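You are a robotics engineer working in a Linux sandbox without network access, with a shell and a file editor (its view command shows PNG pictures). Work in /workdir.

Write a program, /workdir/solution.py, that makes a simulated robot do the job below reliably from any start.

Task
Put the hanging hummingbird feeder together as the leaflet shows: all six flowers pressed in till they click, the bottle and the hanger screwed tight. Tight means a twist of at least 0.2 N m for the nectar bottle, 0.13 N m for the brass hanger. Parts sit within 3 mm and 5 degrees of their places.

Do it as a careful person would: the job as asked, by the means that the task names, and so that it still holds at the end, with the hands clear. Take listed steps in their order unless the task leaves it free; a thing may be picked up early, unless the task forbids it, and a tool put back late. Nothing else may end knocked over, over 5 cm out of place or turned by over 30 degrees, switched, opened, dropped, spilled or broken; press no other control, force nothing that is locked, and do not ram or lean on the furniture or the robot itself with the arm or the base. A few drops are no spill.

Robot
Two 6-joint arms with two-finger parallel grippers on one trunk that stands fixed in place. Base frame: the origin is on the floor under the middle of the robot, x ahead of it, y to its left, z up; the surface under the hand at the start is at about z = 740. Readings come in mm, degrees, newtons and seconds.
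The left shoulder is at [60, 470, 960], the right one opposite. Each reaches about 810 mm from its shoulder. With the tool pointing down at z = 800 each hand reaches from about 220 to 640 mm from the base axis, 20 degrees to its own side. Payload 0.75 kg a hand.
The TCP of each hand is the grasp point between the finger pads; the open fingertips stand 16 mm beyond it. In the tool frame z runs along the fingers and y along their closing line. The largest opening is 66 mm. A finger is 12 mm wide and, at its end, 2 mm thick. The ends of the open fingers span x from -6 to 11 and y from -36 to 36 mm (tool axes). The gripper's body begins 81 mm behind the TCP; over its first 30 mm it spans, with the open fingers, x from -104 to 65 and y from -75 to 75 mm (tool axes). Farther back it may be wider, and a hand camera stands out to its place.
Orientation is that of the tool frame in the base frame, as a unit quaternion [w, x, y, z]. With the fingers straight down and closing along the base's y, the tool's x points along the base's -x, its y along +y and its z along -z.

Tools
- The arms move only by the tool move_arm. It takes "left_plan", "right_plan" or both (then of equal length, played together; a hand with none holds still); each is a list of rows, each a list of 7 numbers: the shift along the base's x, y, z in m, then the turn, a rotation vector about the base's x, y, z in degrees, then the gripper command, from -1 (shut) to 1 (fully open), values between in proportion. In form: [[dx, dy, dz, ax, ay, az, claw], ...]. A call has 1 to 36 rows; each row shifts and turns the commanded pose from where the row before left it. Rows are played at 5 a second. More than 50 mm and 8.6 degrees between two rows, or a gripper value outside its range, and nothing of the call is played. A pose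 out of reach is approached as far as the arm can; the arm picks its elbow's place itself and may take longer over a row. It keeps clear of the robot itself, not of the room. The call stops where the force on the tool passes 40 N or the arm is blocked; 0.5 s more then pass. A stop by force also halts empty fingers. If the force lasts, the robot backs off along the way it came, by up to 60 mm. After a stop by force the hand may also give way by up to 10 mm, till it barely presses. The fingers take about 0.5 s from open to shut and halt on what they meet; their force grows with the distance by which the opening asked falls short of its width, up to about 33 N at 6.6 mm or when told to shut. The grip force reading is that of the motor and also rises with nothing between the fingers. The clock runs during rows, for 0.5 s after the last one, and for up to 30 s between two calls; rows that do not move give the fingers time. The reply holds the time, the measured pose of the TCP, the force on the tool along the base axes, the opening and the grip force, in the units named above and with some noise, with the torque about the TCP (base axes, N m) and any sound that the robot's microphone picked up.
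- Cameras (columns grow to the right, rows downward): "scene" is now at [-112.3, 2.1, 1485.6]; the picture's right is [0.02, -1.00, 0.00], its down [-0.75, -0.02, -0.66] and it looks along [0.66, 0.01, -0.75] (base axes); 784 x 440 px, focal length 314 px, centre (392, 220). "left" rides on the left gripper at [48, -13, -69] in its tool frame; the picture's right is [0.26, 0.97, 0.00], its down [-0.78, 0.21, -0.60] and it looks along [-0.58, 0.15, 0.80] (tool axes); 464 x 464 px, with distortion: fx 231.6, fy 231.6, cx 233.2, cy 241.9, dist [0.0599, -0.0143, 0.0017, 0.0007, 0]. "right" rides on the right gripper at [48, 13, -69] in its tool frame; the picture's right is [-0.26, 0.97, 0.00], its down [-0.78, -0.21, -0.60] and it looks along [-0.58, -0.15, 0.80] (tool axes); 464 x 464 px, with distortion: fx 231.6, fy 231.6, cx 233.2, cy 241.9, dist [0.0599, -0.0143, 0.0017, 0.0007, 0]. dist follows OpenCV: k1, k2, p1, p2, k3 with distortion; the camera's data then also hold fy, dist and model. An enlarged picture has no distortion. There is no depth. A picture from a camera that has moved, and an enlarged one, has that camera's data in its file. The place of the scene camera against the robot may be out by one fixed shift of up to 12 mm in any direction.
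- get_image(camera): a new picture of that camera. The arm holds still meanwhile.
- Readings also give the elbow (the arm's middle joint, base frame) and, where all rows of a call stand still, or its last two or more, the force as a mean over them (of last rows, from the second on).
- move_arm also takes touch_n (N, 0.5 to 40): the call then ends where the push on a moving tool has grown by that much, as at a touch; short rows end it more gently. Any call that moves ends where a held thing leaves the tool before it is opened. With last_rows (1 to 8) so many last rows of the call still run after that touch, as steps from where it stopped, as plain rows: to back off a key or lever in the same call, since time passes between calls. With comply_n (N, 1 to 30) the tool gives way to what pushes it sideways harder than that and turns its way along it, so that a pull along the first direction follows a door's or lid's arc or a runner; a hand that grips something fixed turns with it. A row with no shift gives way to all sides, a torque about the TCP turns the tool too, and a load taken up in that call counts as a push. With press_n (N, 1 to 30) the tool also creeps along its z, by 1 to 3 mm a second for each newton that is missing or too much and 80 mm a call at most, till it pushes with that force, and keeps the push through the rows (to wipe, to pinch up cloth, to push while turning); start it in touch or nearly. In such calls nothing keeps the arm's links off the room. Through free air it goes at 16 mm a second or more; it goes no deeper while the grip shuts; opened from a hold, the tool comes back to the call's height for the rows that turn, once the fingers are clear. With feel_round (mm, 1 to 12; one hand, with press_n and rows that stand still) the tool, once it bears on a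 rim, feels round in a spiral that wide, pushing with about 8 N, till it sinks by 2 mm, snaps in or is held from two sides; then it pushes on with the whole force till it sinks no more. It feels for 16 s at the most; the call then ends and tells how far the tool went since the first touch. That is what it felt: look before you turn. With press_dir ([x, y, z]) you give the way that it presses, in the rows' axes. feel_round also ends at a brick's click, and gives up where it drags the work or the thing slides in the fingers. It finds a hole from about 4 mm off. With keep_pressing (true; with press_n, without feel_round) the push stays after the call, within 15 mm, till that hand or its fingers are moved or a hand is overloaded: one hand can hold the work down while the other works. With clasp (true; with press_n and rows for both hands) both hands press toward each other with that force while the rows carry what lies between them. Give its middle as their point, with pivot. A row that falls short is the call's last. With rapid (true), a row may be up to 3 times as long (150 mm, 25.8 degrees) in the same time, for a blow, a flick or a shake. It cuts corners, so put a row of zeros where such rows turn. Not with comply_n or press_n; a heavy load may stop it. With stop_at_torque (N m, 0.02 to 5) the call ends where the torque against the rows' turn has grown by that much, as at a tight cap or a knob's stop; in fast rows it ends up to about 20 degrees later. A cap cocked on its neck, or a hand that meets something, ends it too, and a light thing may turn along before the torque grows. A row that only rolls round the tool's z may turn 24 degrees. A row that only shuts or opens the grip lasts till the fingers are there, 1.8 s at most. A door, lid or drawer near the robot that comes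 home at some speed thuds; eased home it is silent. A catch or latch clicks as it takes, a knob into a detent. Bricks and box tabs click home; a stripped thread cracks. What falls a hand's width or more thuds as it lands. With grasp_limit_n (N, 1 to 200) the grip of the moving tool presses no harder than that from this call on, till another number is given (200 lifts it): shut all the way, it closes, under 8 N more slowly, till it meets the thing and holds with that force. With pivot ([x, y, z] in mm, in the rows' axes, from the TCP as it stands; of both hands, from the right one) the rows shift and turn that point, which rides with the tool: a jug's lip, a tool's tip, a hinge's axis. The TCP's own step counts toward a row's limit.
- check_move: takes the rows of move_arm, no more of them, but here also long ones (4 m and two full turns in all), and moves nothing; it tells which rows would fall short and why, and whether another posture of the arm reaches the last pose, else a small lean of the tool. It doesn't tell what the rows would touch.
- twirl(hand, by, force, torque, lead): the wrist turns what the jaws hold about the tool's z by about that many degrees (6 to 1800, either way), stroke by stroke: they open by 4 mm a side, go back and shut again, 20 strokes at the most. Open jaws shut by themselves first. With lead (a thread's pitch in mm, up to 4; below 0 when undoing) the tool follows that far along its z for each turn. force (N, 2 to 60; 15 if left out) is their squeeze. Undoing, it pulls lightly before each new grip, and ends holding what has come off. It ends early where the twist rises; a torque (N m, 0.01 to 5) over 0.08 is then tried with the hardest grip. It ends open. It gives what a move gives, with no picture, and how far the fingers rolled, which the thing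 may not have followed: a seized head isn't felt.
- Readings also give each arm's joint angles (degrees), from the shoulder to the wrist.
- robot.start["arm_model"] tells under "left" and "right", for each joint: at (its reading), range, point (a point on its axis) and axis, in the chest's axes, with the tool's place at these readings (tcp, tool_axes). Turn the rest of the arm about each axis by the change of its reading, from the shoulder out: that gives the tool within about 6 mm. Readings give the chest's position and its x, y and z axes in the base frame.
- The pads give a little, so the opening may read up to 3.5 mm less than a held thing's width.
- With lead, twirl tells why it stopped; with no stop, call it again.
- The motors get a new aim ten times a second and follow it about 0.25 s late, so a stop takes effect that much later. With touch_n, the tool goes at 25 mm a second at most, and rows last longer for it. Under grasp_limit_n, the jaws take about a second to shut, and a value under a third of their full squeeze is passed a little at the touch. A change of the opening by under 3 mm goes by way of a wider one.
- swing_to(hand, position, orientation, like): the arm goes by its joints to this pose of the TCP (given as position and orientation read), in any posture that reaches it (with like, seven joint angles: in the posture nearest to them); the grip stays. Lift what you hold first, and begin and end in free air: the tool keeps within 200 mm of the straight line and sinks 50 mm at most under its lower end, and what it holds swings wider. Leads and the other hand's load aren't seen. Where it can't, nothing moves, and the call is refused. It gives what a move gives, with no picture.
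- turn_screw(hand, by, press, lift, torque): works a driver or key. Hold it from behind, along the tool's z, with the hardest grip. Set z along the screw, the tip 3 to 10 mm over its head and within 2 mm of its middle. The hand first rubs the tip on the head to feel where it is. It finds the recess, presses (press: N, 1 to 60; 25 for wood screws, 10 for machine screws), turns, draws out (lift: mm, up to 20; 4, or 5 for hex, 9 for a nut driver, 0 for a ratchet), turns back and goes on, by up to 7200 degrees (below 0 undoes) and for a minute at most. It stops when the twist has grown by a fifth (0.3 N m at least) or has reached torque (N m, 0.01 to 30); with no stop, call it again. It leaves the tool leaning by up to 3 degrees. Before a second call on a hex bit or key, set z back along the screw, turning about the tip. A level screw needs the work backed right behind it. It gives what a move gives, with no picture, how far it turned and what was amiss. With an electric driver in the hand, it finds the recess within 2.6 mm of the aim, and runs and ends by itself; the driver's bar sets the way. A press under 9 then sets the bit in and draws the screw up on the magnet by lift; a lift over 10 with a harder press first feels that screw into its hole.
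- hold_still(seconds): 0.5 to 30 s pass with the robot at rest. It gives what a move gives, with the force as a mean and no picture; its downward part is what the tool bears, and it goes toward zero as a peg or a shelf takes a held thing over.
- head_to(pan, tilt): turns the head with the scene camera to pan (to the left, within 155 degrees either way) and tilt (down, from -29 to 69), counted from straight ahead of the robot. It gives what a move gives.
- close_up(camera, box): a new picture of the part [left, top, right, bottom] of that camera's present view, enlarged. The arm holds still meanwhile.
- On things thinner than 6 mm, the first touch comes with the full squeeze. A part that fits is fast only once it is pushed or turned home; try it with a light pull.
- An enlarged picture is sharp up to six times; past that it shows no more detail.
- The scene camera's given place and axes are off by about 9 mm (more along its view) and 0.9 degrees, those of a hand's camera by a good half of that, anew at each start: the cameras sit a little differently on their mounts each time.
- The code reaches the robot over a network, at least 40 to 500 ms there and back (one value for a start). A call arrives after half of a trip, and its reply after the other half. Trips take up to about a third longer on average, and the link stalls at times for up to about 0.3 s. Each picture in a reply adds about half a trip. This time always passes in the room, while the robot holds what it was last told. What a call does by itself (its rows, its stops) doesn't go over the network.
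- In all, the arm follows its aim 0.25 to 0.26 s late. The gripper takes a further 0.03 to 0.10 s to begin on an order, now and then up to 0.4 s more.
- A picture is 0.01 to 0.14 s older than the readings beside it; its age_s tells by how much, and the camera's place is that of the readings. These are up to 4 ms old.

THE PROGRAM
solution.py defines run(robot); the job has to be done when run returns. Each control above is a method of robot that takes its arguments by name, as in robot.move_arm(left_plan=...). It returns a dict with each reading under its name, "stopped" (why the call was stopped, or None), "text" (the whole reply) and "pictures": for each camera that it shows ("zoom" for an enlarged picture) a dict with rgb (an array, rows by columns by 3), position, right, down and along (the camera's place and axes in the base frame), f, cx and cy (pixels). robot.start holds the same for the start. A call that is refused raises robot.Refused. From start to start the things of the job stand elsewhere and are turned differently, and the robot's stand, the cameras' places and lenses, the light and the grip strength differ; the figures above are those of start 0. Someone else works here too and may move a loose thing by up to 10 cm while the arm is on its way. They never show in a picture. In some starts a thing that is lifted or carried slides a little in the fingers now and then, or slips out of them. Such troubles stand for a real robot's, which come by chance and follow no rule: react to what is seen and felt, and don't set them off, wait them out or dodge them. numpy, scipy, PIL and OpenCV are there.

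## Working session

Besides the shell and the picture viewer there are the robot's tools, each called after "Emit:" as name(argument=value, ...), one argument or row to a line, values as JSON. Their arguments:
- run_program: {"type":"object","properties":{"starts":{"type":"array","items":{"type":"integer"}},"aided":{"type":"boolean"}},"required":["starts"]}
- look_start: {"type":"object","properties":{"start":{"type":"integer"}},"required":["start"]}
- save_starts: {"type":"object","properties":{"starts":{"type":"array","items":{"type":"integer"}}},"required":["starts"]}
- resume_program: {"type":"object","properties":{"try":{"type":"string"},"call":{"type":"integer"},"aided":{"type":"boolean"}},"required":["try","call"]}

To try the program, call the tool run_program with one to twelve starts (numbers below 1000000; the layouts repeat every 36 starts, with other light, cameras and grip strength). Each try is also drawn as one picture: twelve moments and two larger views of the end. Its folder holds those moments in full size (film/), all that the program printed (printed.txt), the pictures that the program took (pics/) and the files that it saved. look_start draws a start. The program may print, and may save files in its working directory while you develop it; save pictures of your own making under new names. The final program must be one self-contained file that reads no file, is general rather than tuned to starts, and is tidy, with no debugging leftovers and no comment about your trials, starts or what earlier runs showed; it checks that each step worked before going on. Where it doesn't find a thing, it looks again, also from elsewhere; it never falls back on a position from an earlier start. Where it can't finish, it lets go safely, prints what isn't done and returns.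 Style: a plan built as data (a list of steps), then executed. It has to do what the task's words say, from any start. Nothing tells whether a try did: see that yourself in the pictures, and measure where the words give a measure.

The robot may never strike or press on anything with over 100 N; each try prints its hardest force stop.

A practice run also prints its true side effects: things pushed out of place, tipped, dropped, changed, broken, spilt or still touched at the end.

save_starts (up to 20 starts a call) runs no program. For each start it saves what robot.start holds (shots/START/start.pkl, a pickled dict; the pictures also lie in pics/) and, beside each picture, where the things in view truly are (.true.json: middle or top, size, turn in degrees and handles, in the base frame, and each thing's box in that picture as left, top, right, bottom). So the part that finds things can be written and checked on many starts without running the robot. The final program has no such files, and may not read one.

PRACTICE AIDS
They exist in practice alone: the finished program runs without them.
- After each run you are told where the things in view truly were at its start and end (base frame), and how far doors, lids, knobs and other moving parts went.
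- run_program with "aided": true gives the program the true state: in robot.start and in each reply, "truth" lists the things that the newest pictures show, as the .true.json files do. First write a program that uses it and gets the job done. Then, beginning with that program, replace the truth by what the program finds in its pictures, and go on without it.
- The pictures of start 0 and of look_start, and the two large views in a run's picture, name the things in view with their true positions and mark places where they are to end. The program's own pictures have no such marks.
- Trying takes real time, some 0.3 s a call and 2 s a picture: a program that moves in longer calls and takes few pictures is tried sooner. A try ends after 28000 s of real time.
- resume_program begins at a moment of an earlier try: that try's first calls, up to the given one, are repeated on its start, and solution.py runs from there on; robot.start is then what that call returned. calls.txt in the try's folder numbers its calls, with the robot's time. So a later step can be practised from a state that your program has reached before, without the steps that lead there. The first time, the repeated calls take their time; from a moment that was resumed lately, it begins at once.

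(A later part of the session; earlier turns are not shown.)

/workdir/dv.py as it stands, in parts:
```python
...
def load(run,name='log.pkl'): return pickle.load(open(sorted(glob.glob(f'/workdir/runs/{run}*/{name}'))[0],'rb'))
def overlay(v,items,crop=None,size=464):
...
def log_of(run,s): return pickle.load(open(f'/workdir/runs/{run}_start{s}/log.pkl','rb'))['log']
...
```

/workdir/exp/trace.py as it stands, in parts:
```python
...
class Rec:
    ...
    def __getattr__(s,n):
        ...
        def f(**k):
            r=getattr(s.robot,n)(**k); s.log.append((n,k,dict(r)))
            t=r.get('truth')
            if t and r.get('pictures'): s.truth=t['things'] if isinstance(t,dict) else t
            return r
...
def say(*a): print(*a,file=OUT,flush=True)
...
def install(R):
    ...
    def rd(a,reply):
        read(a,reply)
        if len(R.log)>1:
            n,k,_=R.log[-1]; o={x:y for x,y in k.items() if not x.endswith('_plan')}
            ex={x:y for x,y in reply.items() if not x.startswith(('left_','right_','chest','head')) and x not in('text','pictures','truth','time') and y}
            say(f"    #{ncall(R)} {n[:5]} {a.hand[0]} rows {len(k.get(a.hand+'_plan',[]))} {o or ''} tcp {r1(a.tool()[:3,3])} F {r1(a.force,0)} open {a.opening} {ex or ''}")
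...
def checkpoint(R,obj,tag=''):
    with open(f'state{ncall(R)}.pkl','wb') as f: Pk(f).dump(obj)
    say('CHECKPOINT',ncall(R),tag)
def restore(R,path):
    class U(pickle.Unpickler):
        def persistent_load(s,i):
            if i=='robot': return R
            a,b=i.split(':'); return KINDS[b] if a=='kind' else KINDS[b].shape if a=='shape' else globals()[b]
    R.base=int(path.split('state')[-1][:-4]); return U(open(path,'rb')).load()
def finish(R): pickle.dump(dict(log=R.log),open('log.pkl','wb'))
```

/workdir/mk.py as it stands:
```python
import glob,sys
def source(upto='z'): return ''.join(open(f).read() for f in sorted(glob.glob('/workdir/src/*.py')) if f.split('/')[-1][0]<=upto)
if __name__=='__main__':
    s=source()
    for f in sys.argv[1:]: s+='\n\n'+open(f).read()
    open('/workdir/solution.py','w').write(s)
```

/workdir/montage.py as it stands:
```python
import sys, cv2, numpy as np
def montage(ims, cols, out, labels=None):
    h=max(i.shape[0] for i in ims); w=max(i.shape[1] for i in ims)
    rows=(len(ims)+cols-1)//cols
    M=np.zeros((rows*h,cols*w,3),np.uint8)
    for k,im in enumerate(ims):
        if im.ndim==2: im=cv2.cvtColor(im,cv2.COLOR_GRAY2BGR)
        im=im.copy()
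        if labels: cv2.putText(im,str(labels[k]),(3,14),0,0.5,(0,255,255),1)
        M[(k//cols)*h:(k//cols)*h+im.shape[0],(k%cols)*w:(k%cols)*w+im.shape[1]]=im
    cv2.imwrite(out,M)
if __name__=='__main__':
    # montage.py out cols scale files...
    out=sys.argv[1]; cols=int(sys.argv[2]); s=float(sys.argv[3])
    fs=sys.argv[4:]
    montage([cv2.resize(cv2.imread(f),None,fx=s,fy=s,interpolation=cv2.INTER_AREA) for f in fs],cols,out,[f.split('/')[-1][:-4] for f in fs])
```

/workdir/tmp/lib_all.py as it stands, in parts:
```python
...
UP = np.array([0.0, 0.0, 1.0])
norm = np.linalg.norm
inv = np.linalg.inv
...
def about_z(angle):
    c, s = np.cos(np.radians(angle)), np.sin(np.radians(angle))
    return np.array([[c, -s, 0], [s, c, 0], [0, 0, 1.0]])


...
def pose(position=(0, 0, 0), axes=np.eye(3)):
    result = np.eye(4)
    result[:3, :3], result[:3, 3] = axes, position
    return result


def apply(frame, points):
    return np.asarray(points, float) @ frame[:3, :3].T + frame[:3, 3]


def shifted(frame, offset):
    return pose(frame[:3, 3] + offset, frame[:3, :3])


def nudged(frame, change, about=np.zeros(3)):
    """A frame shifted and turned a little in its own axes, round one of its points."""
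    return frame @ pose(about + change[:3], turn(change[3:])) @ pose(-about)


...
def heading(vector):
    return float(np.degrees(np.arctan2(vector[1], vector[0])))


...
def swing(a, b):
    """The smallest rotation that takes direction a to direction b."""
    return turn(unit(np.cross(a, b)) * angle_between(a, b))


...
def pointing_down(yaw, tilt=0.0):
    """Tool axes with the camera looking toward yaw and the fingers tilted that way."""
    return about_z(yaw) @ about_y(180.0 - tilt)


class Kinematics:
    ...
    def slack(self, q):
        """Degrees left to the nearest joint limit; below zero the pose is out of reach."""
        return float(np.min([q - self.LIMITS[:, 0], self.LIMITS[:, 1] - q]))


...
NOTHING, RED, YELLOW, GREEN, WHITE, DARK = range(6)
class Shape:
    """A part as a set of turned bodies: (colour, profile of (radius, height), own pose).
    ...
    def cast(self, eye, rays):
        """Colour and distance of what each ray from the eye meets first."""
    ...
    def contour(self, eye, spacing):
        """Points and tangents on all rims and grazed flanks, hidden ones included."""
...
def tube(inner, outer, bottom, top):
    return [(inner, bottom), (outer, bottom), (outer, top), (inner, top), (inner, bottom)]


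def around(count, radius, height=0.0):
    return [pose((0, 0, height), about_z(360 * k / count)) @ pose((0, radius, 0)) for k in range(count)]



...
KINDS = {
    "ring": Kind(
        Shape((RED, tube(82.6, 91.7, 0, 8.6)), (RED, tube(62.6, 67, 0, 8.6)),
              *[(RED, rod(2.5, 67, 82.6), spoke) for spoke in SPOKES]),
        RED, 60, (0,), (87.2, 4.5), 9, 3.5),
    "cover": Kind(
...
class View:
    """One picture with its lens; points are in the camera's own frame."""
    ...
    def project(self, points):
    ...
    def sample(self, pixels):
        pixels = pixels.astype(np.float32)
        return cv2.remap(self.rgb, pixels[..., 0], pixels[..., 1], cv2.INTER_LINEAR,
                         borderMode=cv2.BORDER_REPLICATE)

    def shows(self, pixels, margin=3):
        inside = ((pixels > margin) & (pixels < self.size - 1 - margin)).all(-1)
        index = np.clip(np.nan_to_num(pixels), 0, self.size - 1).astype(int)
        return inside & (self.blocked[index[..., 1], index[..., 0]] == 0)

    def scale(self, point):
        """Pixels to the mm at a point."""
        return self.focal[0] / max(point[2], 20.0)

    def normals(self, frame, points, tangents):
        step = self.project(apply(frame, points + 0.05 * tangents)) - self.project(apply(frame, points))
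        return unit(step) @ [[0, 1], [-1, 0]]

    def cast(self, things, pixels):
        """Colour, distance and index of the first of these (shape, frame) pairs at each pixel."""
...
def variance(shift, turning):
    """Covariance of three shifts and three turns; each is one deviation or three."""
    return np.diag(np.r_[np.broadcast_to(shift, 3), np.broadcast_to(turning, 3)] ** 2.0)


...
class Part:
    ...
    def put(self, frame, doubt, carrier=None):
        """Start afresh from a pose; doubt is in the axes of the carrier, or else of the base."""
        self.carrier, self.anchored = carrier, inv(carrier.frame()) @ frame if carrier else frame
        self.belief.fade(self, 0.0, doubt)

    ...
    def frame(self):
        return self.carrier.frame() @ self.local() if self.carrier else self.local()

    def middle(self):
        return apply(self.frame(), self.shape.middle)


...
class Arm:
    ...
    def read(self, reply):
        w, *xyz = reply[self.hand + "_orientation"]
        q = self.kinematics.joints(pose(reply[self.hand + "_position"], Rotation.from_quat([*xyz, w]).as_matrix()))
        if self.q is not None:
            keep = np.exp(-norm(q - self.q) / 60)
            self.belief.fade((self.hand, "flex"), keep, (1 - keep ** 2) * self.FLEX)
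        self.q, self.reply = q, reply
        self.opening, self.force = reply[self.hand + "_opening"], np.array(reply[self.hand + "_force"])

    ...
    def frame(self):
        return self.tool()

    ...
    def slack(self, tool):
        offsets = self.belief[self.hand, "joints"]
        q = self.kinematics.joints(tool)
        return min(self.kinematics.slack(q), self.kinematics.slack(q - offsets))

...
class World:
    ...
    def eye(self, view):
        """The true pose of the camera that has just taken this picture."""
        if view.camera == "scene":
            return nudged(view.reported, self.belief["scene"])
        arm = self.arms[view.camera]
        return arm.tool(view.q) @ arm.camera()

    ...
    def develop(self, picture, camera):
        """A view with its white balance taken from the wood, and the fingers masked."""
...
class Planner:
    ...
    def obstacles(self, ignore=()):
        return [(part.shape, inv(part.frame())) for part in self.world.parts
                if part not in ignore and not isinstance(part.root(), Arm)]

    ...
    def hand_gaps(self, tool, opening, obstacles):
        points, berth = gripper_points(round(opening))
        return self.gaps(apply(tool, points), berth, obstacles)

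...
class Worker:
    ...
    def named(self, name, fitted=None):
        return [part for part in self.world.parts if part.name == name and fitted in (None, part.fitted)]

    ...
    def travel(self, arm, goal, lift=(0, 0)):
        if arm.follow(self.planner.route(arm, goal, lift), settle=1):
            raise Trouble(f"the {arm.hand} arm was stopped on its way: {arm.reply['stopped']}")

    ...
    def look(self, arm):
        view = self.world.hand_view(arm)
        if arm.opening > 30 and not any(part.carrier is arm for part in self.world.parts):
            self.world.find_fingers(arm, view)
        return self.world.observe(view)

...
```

```bash
cd /workdir && python3 - <<'E'
s=open('exp/trace.py').read()
s=s.replace("not x.startswith(('left_','right_','chest','head'))","not x.startswith(('left','right','chest','head'))").replace("if t and r.get('pictures'):","if t:")
open('exp/trace.py','w').write(s)
E
cat > exp/x4.py <<'E'
def run(robot):
    R=Rec(robot); install(R); w=restore(R,'/workdir/runs/011_start5/state90.pkl'); W=w.world; a=W.arms['left']; shots=[]
    try:
        moat=w.named('moat')[0]; moat.put(pose((332,272,740)),variance((1,1,.3),(.3,.3,1)))
        fl=min(w.named('flower'),key=lambda p:norm(p.middle()-(482,218,749)))
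        a.claw=66
        for p,back,views in ((moat,50,((-60,25),(-60,0),(-100,-30))),(fl,35,((-30,25),(-30,0),(-90,-35))),(w.named('bottle')[0],110,((-30,25),(-30,0),(-120,-35))),(w.named('hanger')[0],60,((-43,35),(47,0))),(w.named('cover')[0],100,((-10,25),(70,-35)))):
            for yaw,tilt in views:
                g=pose(p.middle()+UP*(p.shape.height/2-10)*(p.name=='bottle'),pointing_down(yaw,tilt))@pose(-UP*back)
                if p.name=='hanger' and tilt==0: g=shifted(g,(-90,90,20))
                if a.slack(g)<0 or w.planner.hand_gaps(g,66,w.planner.obstacles()).min()<8: say('skip',p.name,yaw,tilt); continue
                w.travel(a,g); w.look(a); v=View(R.log[-1][2]['pictures']['left'],'left'); v.q=a.q
                uv=v.project(apply(inv(W.eye(v))@p.frame(),p.shape.hull)); c=(uv.min(0)+uv.max(0))/2; r=min(max(np.ptp(uv,axis=0).max()*.62,39),232); c=np.clip(c,r,464-r)
                z=R.close_up(camera='left',box=[*map(float,c-r),*map(float,c+r)])['pictures']['zoom']
                shots.append((p.name,z,inv(W.eye(v))@p.frame(),v.reported,W.gains['left']))
        checkpoint(R,w)
    except Exception: say(traceback.format_exc())
    pickle.dump(shots,open('shots.pkl','wb')); finish(R)
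E
python3 mk.py exp/trace.py exp/x4.py
```

```text
(no output)
```

Emit:
resume_program(
  try="runs/011_start5",
  call=90,
  aided=true,
)

```text
start 5: the program ran to its end; ended at 210 s after 36 calls; force stops 0; side effects: none; picture: runs/012_start5/film.png
truly, at the start (base frame, mm): feeder basin middle [418.0, 384.0, 764.0], turned 7.0 degrees; perch ring middle [402.0, 635.0, 763.0], turned -89.0 degrees; feeder cover middle [362.0, 96.0, 758.0], turned -90.0 degrees; ant moat middle [353.0, 219.0, 753.0], turned 162.0 degrees; feeder flower middle [460.0, -114.0, 749.0], turned -167.0 degrees; feeder flower middle [455.0, 125.0, 758.0], turned 41.0 degrees; feeder flower middle [418.0, -98.0, 749.0], turned 130.0 degrees; feeder flower middle [482.0, 218.0, 749.0], turned 176.0 degrees; feeder flower middle [540.0, 215.0, 749.0], turned 145.0 degrees; feeder flower middle [245.0, -56.0, 749.0], turned -101.0 degrees; nectar bottle middle [268.0, 360.0, 821.0], turned -165.0 degrees; brass hanger middle [546.0, 10.0, 770.0], turned -118.0 degrees; right feeder parts board middle [418.0, 46.0, 752.0], turned -90.0 degrees; left feeder parts board middle [402.0, 635.0, 749.0], turned -89.0 degrees
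truly, at the end (base frame, mm): feeder basin middle [419.0, 384.0, 764.0], turned 7.0 degrees; perch ring middle [420.0, 385.0, 756.0], turned -136.0 degrees; feeder cover middle [420.0, 384.0, 781.0], turned -60.0 degrees; ant moat middle [332.0, 272.0, 753.0], turned 175.0 degrees; feeder flower middle [460.0, -114.0, 749.0], turned -167.0 degrees; feeder flower middle [455.0, 125.0, 758.0], turned 41.0 degrees; feeder flower middle [418.0, -98.0, 749.0], turned 130.0 degrees; feeder flower middle [482.0, 218.0, 749.0], turned 176.0 degrees; feeder flower middle [540.0, 215.0, 749.0], turned 145.0 degrees; feeder flower middle [245.0, -56.0, 749.0], turned -101.0 degrees; nectar bottle middle [268.0, 360.0, 821.0], turned -165.0 degrees; brass hanger middle [546.0, 10.0, 770.0], turned -118.0 degrees; left feeder parts board middle [402.0, 635.0, 749.0], turned -89.0 degrees; feeder leaflet middle [790.0, 313.0, 873.0], turned -109.0 degrees; right feeder parts board middle [418.0, 46.0, 752.0], turned -90.0 degrees; yellow face cloth middle [656.0, 813.0, 760.0], its own corners [[558.0, 827.0, 743.0], [635.0, 755.0, 743.0], [829.0, 832.0, 743.0], [625.0, 923.0, 745.0]], 34% lying open
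```

```bash
cd /workdir; grep -v '^    #' runs/012_start5/trace.txt | cut -c1-200 | tail -32; python3 - <<'E'
from dv import *
S=pickle.load(open('runs/012_start5/shots.pkl','rb')); ims=[]
for n,z,fr,rep,g in S:
    v=View(z,'left',g); f=inv(v.reported)@rep@fr; ims.append(overlay(v,[(KINDS[n].shape,f)]))
print([i.shape for i in ims][:2]); montage(ims,4,'tmp/m.png')
E
```

```text
skip moat -60 25
  look#92 l RIN bas COV MOA HAN FLO flo FLO FLO
       rin [-1.2,-1.5,-0.3] tilt 0.3/0 | bas [-1.5,-0.1,1.1] tilt 0.4/0 | moa [-0.4,0.8,-0.0] tilt 0.0/0
  look#95 l RIN BOT bas COV moa
       bot [-1.0,-0.4,-0.9] tilt 0.7/0 | moa [-0.7,1.0,-0.0] tilt 0.0/0
  look#98 l FLO FLO
       flo [-4.2,-0.9,-0.2] tilt 0.1/0 | flo [-3.0,-0.3,-0.1] tilt 0.1/0
  look#101 l FLO FLO
       flo [-4.1,-1.0,-0.2] tilt 0.1/0 | flo [-3.0,-0.4,-0.1] tilt 0.2/0
  look#104 l FLO FLO FLO
       flo [-3.2,0.7,-0.1] tilt 0.2/0 | flo [-4.1,-1.1,-0.2] tilt 0.1/0 | flo [-2.8,-0.5,-0.2] tilt 0.2/0
  look#107 l RIN BOT COV MOA
  look#110 l RIN BOT bas COV MOA HAN
  look#113 l RIN BOT bas COV MOA FLO FLO
  look#116 l HAN
       han [-2.5,0.6,-0.7] tilt 0.7/0
  look#119 l RIN MOA HAN FLO FLO FLO
  look#122 l RIN bas COV FLO
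       rin [-1.3,-1.0,-0.0] tilt 0.2/0 | bas [-1.4,0.3,1.2] tilt 0.4/0 | cov [-1.7,-1.1,0.6] tilt 1.5/0
  look#125 l RIN bot bas COV MOA
       rin [-1.5,-0.9,-0.0] tilt 0.2/0 | bas [-1.5,0.5,1.1] tilt 0.4/0 | cov [-1.7,-0.9,0.3] tilt 1.6/0
CHECKPOINT 126 
[(464, 464, 3), (464, 464, 3)]
```

View /workdir/tmp/m.png

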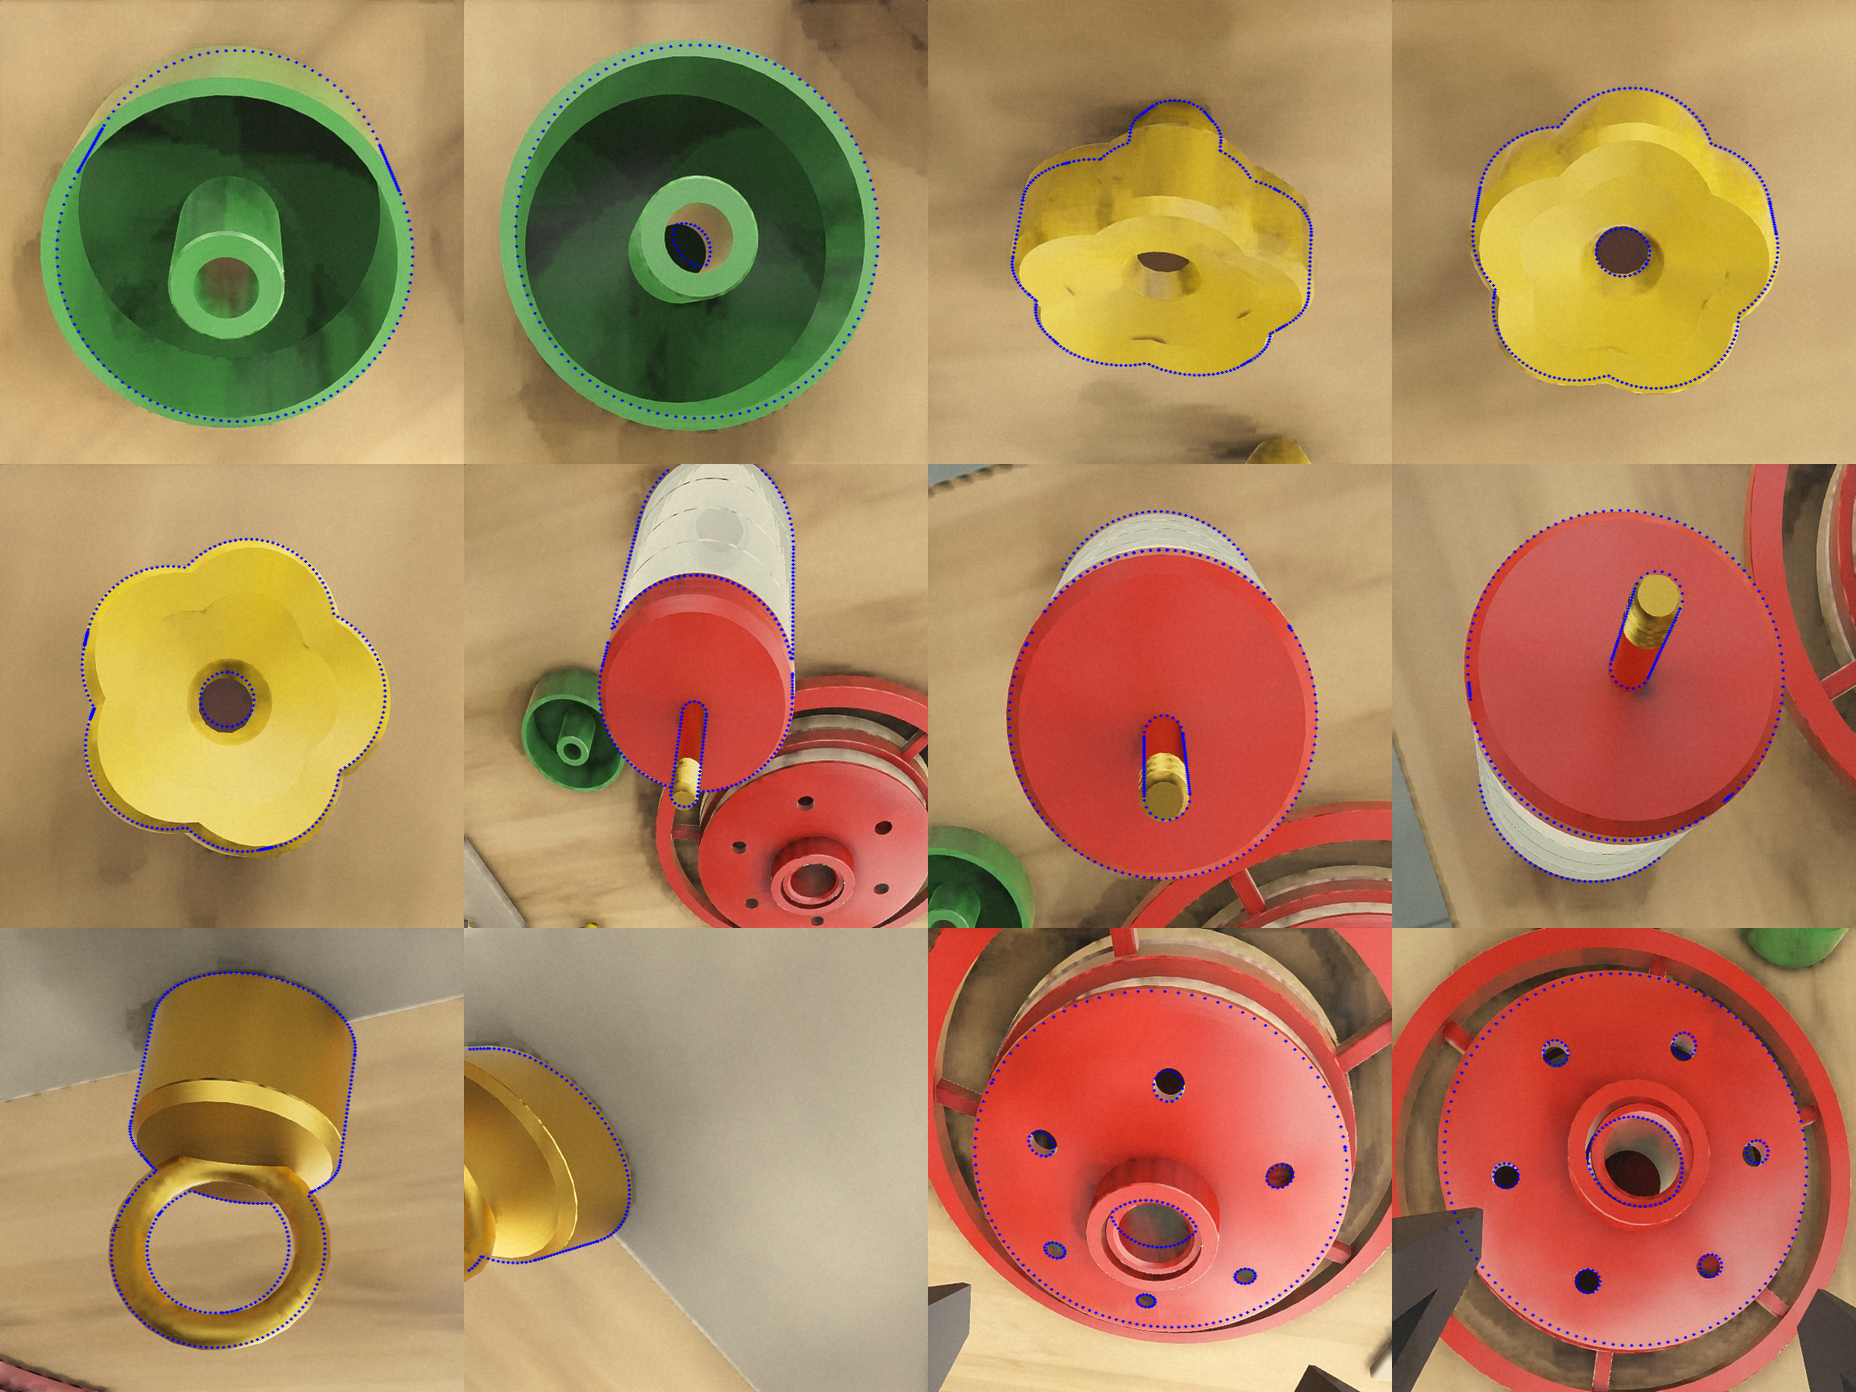

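```bash
cd /workdir && cat > fitshape.py <<'E'
from dv import *
def visible(v,sh,fr,others=()):
    eye=inv(fr)[:3,3]; sp=6/v.scale(apply(fr,sh.middle)); P,T=sh.contour(eye,sp)
    uv=v.project(apply(fr,P)); n=v.normals(fr,P,T)
    d=np.max([v.cast([(sh,fr),*others],uv+s*n)[1] for s in(-.2,.2)],axis=0)
    return sp,P,uv,n,(norm(P-eye,axis=1)<d+.7)&v.shows(uv,5)
def edges(v,uv,n,span):
    o=np.arange(-span-2,span+2.01,.25); S=v.sample(uv[:,None]+o[None,:,None]*n[:,None])
    S=S+v.sample(uv[:,None]+o[None,:,None]*n[:,None]+1.5*(n@[[0,1],[-1,0]])[:,None])+v.sample(uv[:,None]+o[None,:,None]*n[:,None]-1.5*(n@[[0,1],[-1,0]])[:,None])
    g=norm(ndimage.gaussian_filter1d(S/3,3,axis=1,order=1),axis=2)*4
    pk=np.zeros_like(g,bool); pk[:,1:-1]=(g[:,1:-1]>=g[:,:-2])&(g[:,1:-1]>g[:,2:]); pk[:,abs(o)>span]=0
    m=pk*np.sqrt(g)*(1-.6*(o/span)**2); b=m.argmax(1); G=g[np.arange(len(b)),b]
    return o[b],np.clip((G-1.5)/6,0,1)*(m.max(1)>0)
def bundle(make,par,sd,views,spans=(8,6,4,3,2.5,2,2),psd=(2,2,2,1,1,3)):
    names=list(par); x0=np.array([par[k] for k in names],float); x=x0.copy(); sd=np.array([sd.get(k,2.) for k in names]); N=len(x); V=len(views); ch=np.zeros((V,6))
    mk_=lambda x:make(**dict(zip(names,x)))
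    for span in spans:
        sh=mk_(x); shs=[mk_(x+1e-4*e) for e in np.eye(N)]; J=[];Y=[];Wt=[]
        for i,(v,f0,others) in enumerate(views):
            fr=nudged(f0,ch[i],sh.middle); sp,P,uv,n,ok=visible(v,sh,fr,others)
            if ok.sum()<5: continue
            o,w=edges(v,uv[ok],n[ok],span); j=np.zeros((ok.sum(),N+6*V))
            for k,s2 in enumerate(shs):
                P2=s2.contour(inv(fr)[:3,3],sp)[0]
                if len(P2)==len(P): j[:,k]=((v.project(apply(fr,P2))-uv)*n).sum(1)[ok]/1e-4
            for k,e in enumerate(np.eye(6)): j[:,N+6*i+k]=((v.project(apply(nudged(f0,ch[i]+1e-3*e,sh.middle),P))-uv)*n).sum(1)[ok]/1e-3
            J.append(j);Y.append(o);Wt.append(w)
        J,Y,Wt=np.vstack(J),np.concatenate(Y),np.concatenate(Wt); pr=1/np.r_[sd,np.tile(psd,V)]**2; cur=np.r_[x-x0,ch.ravel()]; st=0*cur; s=span/3
        for _ in range(6):
            w=Wt/(1+((J@st-Y)/s)**2)**2/s**2*.2; H=(J.T*w)@J+np.diag(pr); st=np.linalg.solve(H,(J.T*w)@Y-pr*cur)
        x+=st[:N]; ch+=st[N:].reshape(V,6)
    e=np.sqrt(np.diag(inv(H)))[:N]; print(' '.join(f'{k}={a:.2f}±{b:.2f}' for k,a,b in zip(names,x,e)))
    sh=mk_(x); ims=[]
    for i,(v,f0,others) in enumerate(views):
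        fr=nudged(f0,ch[i],sh.middle); sp,P,uv,n,ok=visible(v,sh,fr,others); im=np.clip(v.rgb,0,255).astype(np.uint8)[:,:,::-1].copy()
        for u in uv[ok]: cv2.circle(im,tuple(np.round(u*16).astype(int)),9,(255,0,0),-1,cv2.LINE_AA,4)
        ims.append(im)
    return ims,ch
def shots(name,run='012_start5'):
    out=[]
    for n,z,fr,rep,g in pickle.load(open(f'runs/{run}/shots.pkl','rb')):
        if n==name: v=View(z,'left',g); out.append((v,inv(v.reported)@rep@fr,()))
    return out
def state(path):
    import lib_all,types
    class U(pickle.Unpickler):
        def persistent_load(s,i):
            if i=='robot': return None
            a,b=i.split(':'); return KINDS[b] if a=='kind' else KINDS[b].shape if a=='shape' else getattr(lib_all,b)
    return U(open(path,'rb')).load()
def hand_views(W,L,idx,frame,base=0):
    out=[]
    for i in idx:
        n,k,r=L[i-base]; a=W.arms[k['camera']]; a.opening=[x[2][a.hand+'_opening'] for x in L[:i-base] if a.hand+'_opening' in x[2]][-1]
        v=W.develop(r['pictures'][a.hand],a.hand); out.append((v,inv(W.eye(v))@frame,()))
    return out
E
cat > f1.py <<'E'
from fitshape import *
W=state('runs/011_start5/state23.pkl').world; L=log_of('011',5); ims=[]
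def moat(rh,rb,R,h,ri,rib,zf,rt,H): return Shape((GREEN,[(rh,0),(rb,0),(R,h),(ri,h),(rib,zf),(rt,zf),(rt,H),(rh,H),(rh,0)]))
V=shots('moat'); V=[(v,f,()) for v,f,_ in V]+hand_views(W,L,(38,47,58),pose((353,219,740)))
im,ch=bundle(moat,dict(rh=4,rb=24.5,R=26,h=22,ri=24,rib=22.5,zf=3,rt=7.6,H=26),dict(R=.1,H=.2),V,spans=(14,12,10,8,6,4,3,2.5,2,2)); ims+=im[:3]; print(ch)
def basin(R,hf,r1,r2,hw,ri,rib,zf,pi,po,H): return Shape((WHITE,[(0,0),(R,0),(R,hf),(r1,hf),(r2,hw),(ri,hw),(rib,zf),(0,zf)]),(RED,tube(pi,po,zf,H)))
V=hand_views(W,L,(12,14,16),pose((418,384,740)))
W2=state('runs/011_start5/state58.pkl').world; ring=[p for p in W2.parts if p.name=='ring'][0]
V+=[(v,f,[(ring.shape,inv(W2.eye(v))@ring.frame())]) for v,f,_ in hand_views(W2,L,(58,),pose((419,384,740)))]
im,ch=bundle(basin,dict(R=67,hf=11.5,r1=61.8,r2=60.7,hw=32,ri=56.5,rib=56.5,zf=7.8,pi=12.2,po=16,H=48),dict(R=.1,H=.2),V,spans=(4,3,2.5,2,2,1.5,1.5)); ims+=im[2:]; print(ch)
def cover(ri,R,t,rk,hk,ro,H,rp,ph): return Shape((RED,[(ri,0),(R,0),(R,t),(rk,hk),(ro,hk),(ro,H),(ri,H),(ri,0)]),*[(DARK,[(0,.05),(ph,.05)],p) for p in around(6,rp,hk)])
cov=[p for p in W2.parts if p.name=='cover'][0]
V=hand_views(W2,L,(60,62),cov.frame())+shots('cover')
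im,ch=bundle(cover,dict(ri=17.5,R=63,t=2,rk=48,hk=4,ro=22.6,H=18,rp=43.8,ph=4),dict(R=.1,H=.2,rk=.01),V,spans=(5,4,3,2.5,2,2,1.5,1.5),psd=(2,2,2,2,2,3)); ims+=im[1:]; print(ch)
montage(ims,4,'tmp/m.png')
E
python3 f1.py; python3 - <<'E'
import sys; sys.path.insert(0,'/workdir')
from dv import *
for t in log_of('011',5)[-1][2]['truth']:
    if any(k in t['name'] for k in('basin','ring','cover')): print(t)
E
```

```text
rh=4.55±0.04 rb=26.02±0.11 R=26.00±0.09 h=22.30±0.20 ri=23.94±0.08 rib=23.93±0.09 zf=3.38±0.29 rt=8.03±0.03 H=25.96±0.18
[[-0.62 -1.06 -0.58 -0.06  0.46 -0.  ]
 [-0.98 -0.57 -0.48  0.14  0.48 -0.  ]
 [-1.17  0.38 -0.61 -0.07  0.36  0.  ]
 [-0.92  0.66 -0.34  0.06  0.35 -0.  ]
 [-0.8   1.02 -0.07  0.06  0.43  0.  ]]
R=67.02±0.09 hf=11.04±0.54 r1=62.30±0.25 r2=60.12±0.17 hw=31.71±0.32 ri=56.62±0.16 rib=56.47±0.21 zf=10.39±0.46 pi=12.36±0.22 po=16.54±0.10 H=47.95±0.19
[[-2.34  0.43  0.57 -0.18  0.18 -0.  ]
 [-2.04  1.54 -1.01  0.16 -0.29 -0.  ]
 [-1.57  0.56 -0.02 -0.28  0.02 -0.  ]
 [-0.79  0.67  0.02  0.44 -0.89 -0.  ]]
ri=16.98±0.05 R=63.07±0.09 t=3.76±0.20 rk=48.00±0.01 hk=4.66±0.19 ro=22.30±0.05 H=18.05±0.17 rp=42.72±0.07 ph=4.17±0.03
[[-1.83  0.45  2.68  0.12  0.28 -0.  ]
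 [-2.32  0.25  1.47  0.15  0.29 -0.04]
 [-1.8   1.43  1.73 -0.36 -0.98  0.04]
 [ 1.25  0.56  2.05 -0.66 -1.19 -0.15]]
{'name': 'feeder basin', 'centre': [419.0, 384.0, 764.0], 'size': [134.0, 134.0, 48.0], 'yaw': 7.0, 'tilt': 0, 'foot_top_z': [740.0, 788.0]}
{'name': 'perch ring', 'centre': [420.0, 385.0, 756.0], 'size': [184.0, 184.0, 9.0], 'yaw': -136.0, 'tilt': 0, 'foot_top_z': [752.0, 761.0]}
{'name': 'feeder cover', 'centre': [420.0, 384.0, 781.0], 'size': [126.0, 126.0, 18.0], 'yaw': -60.0, 'tilt': 0, 'foot_top_z': [772.0, 790.0]}
```

View /workdir/tmp/m.png

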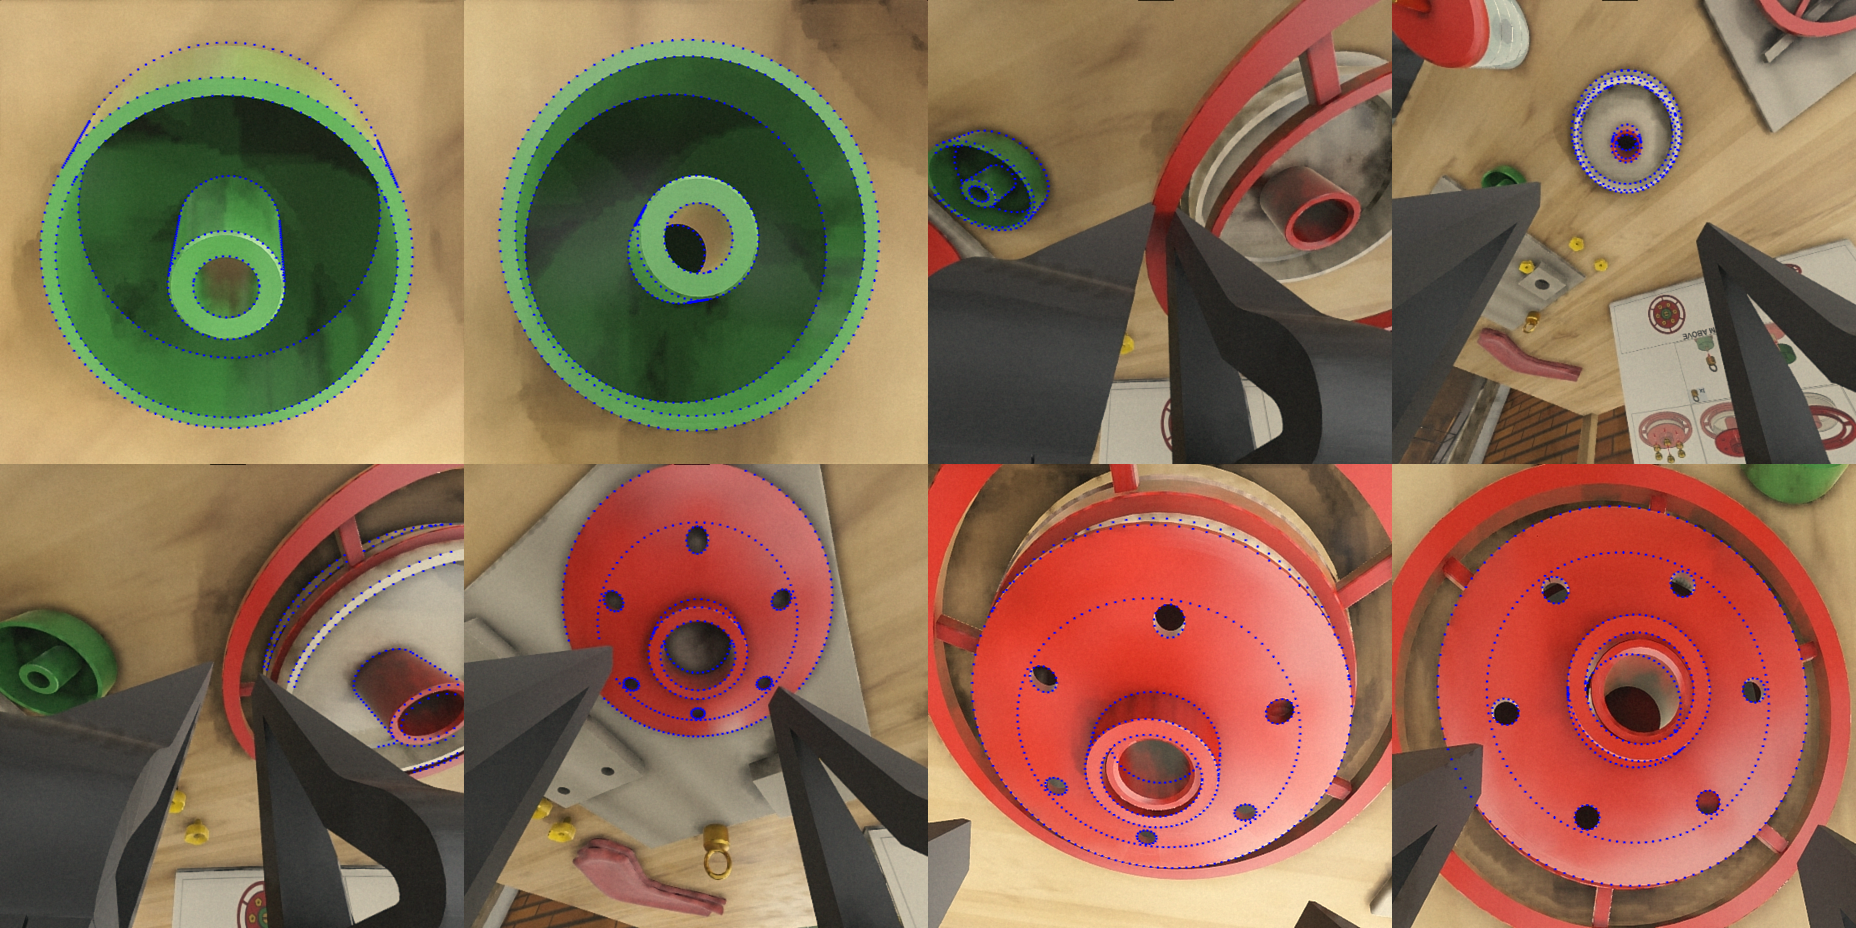

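```bash
cd /workdir && cat > f2.py <<'E'
from fitshape import *
W=state('runs/012_start5/state126.pkl').world; L=log_of('012',5); ims=[]
cov=[p for p in W.parts if p.name=='cover'][0]; ring=[p for p in W.parts if p.name=='ring'][0]
yaw=heading((inv(cov.frame())@ring.frame())[:3,0]); print(yaw)
def stack(ri,R,t,ro,H,rp,ph,rb,x,y,z,h,a,b,c,d,bx,by,bw,bf,pi,po,pH):
    f=pose((x,y,z),about_z(yaw)); g=pose((bx,by,-32))
    return Shape((RED,[(ri,0),(rb,0),(R,t),(ro,t),(ro,H),(ri,H),(ri,0)]),*[(DARK,[(0,.05),(ph,.05)],p) for p in around(6,rp,t)],
      (RED,tube(a,b,0,h),f),(RED,tube(c,d,0,h),f),(WHITE,[(0,0),(67,0),(67,bf),(bw,bf),(60,32),(0,32)],g),(RED,tube(pi,po,32,pH),g))
f=pose((420,384,772),swing(cov.frame()[:3,2],UP)@cov.frame()[:3,:3])
V=hand_views(W,L,(95,110,113,122,125),f,90)+[(v,shifted(fr,fr[:3,2]*1.5),()) for v,fr,_ in shots('cover')]
im,ch=bundle(stack,dict(ri=17,R=63,t=4.5,ro=22.3,H=18,rp=43,ph=4.2,rb=58,x=0,y=0,z=-20,h=9,a=83,b=92,c=62.6,d=67,bx=0,by=0,bw=62,bf=12,pi=12.4,po=16.3,pH=48),dict(R=.1,H=.2,b=.1,rb=.01,z=.5,h=.3,bf=.3),V,spans=(6,5,4,3,2.5,2,2,1.5,1.5),psd=(3,3,3,1,1,3)); print(ch)
W2=state('runs/011_start5/state23.pkl').world; ring=[p for p in W2.parts if p.name=='ring'][0]
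def rg(a,b,c,d,h,h2,sr,sz): return Shape((RED,tube(a,b,0,h)),(RED,tube(c,d,0,h2)))
V=hand_views(W2,log_of('011',5),(26,28),pose((402,635,759)))
i2,ch=bundle(rg,dict(a=83,b=92,c=62.6,d=67,h=9,h2=9,sr=1,sz=1),dict(b=.1),V,spans=(5,4,3,2.5,2,2,1.5,1.5)); print(ch)
montage([cv2.resize(i,None,fx=1.9,fy=1.9,interpolation=cv2.INTER_CUBIC) for i in (im[5],im[6],im[2],i2[1])],2,'tmp/m.png')
E
python3 f2.py
```

```text
-46.07565984472625
ri=17.41±0.05 R=63.16±0.07 t=4.61±0.18 ro=22.88±0.04 H=18.09±0.16 rp=43.65±0.07 ph=4.17±0.04 rb=58.00±0.01 x=1.08±0.08 y=0.30±0.07 z=-20.63±0.21 h=8.81±0.09 a=82.97±0.08 b=91.87±0.08 c=62.90±0.09 d=66.99±0.07 bx=0.03±0.06 by=0.02±0.06 bw=62.10±0.26 bf=11.76±0.21 pi=13.73±0.08 po=17.39±0.05 pH=50.27±0.19
[[-1.36  1.08 -1.4   0.09  0.73  0.27]
 [-2.72  0.04 -1.67  0.    0.42  0.16]
 [-2.12  1.03 -1.83  0.32  0.59  0.13]
 [-1.84  1.17 -1.68  0.06  0.19  0.  ]
 [-1.84  0.2  -1.04  0.08  0.94 -0.39]
 [ 0.54 -0.06 -2.94 -0.31 -1.    0.03]
 [ 0.08 -0.01 -3.29 -0.34 -0.56 -0.38]]
a=83.01±0.12 b=91.98±0.10 c=62.93±0.11 d=66.92±0.11 h=8.75±0.24 h2=8.85±0.21 sr=1.00±2.00 sz=1.00±2.00
[[-1.01  1.36 -1.63 -0.42  0.59 -0.  ]
 [-0.7   1.56 -1.02 -0.17  0.81 -0.  ]]
```

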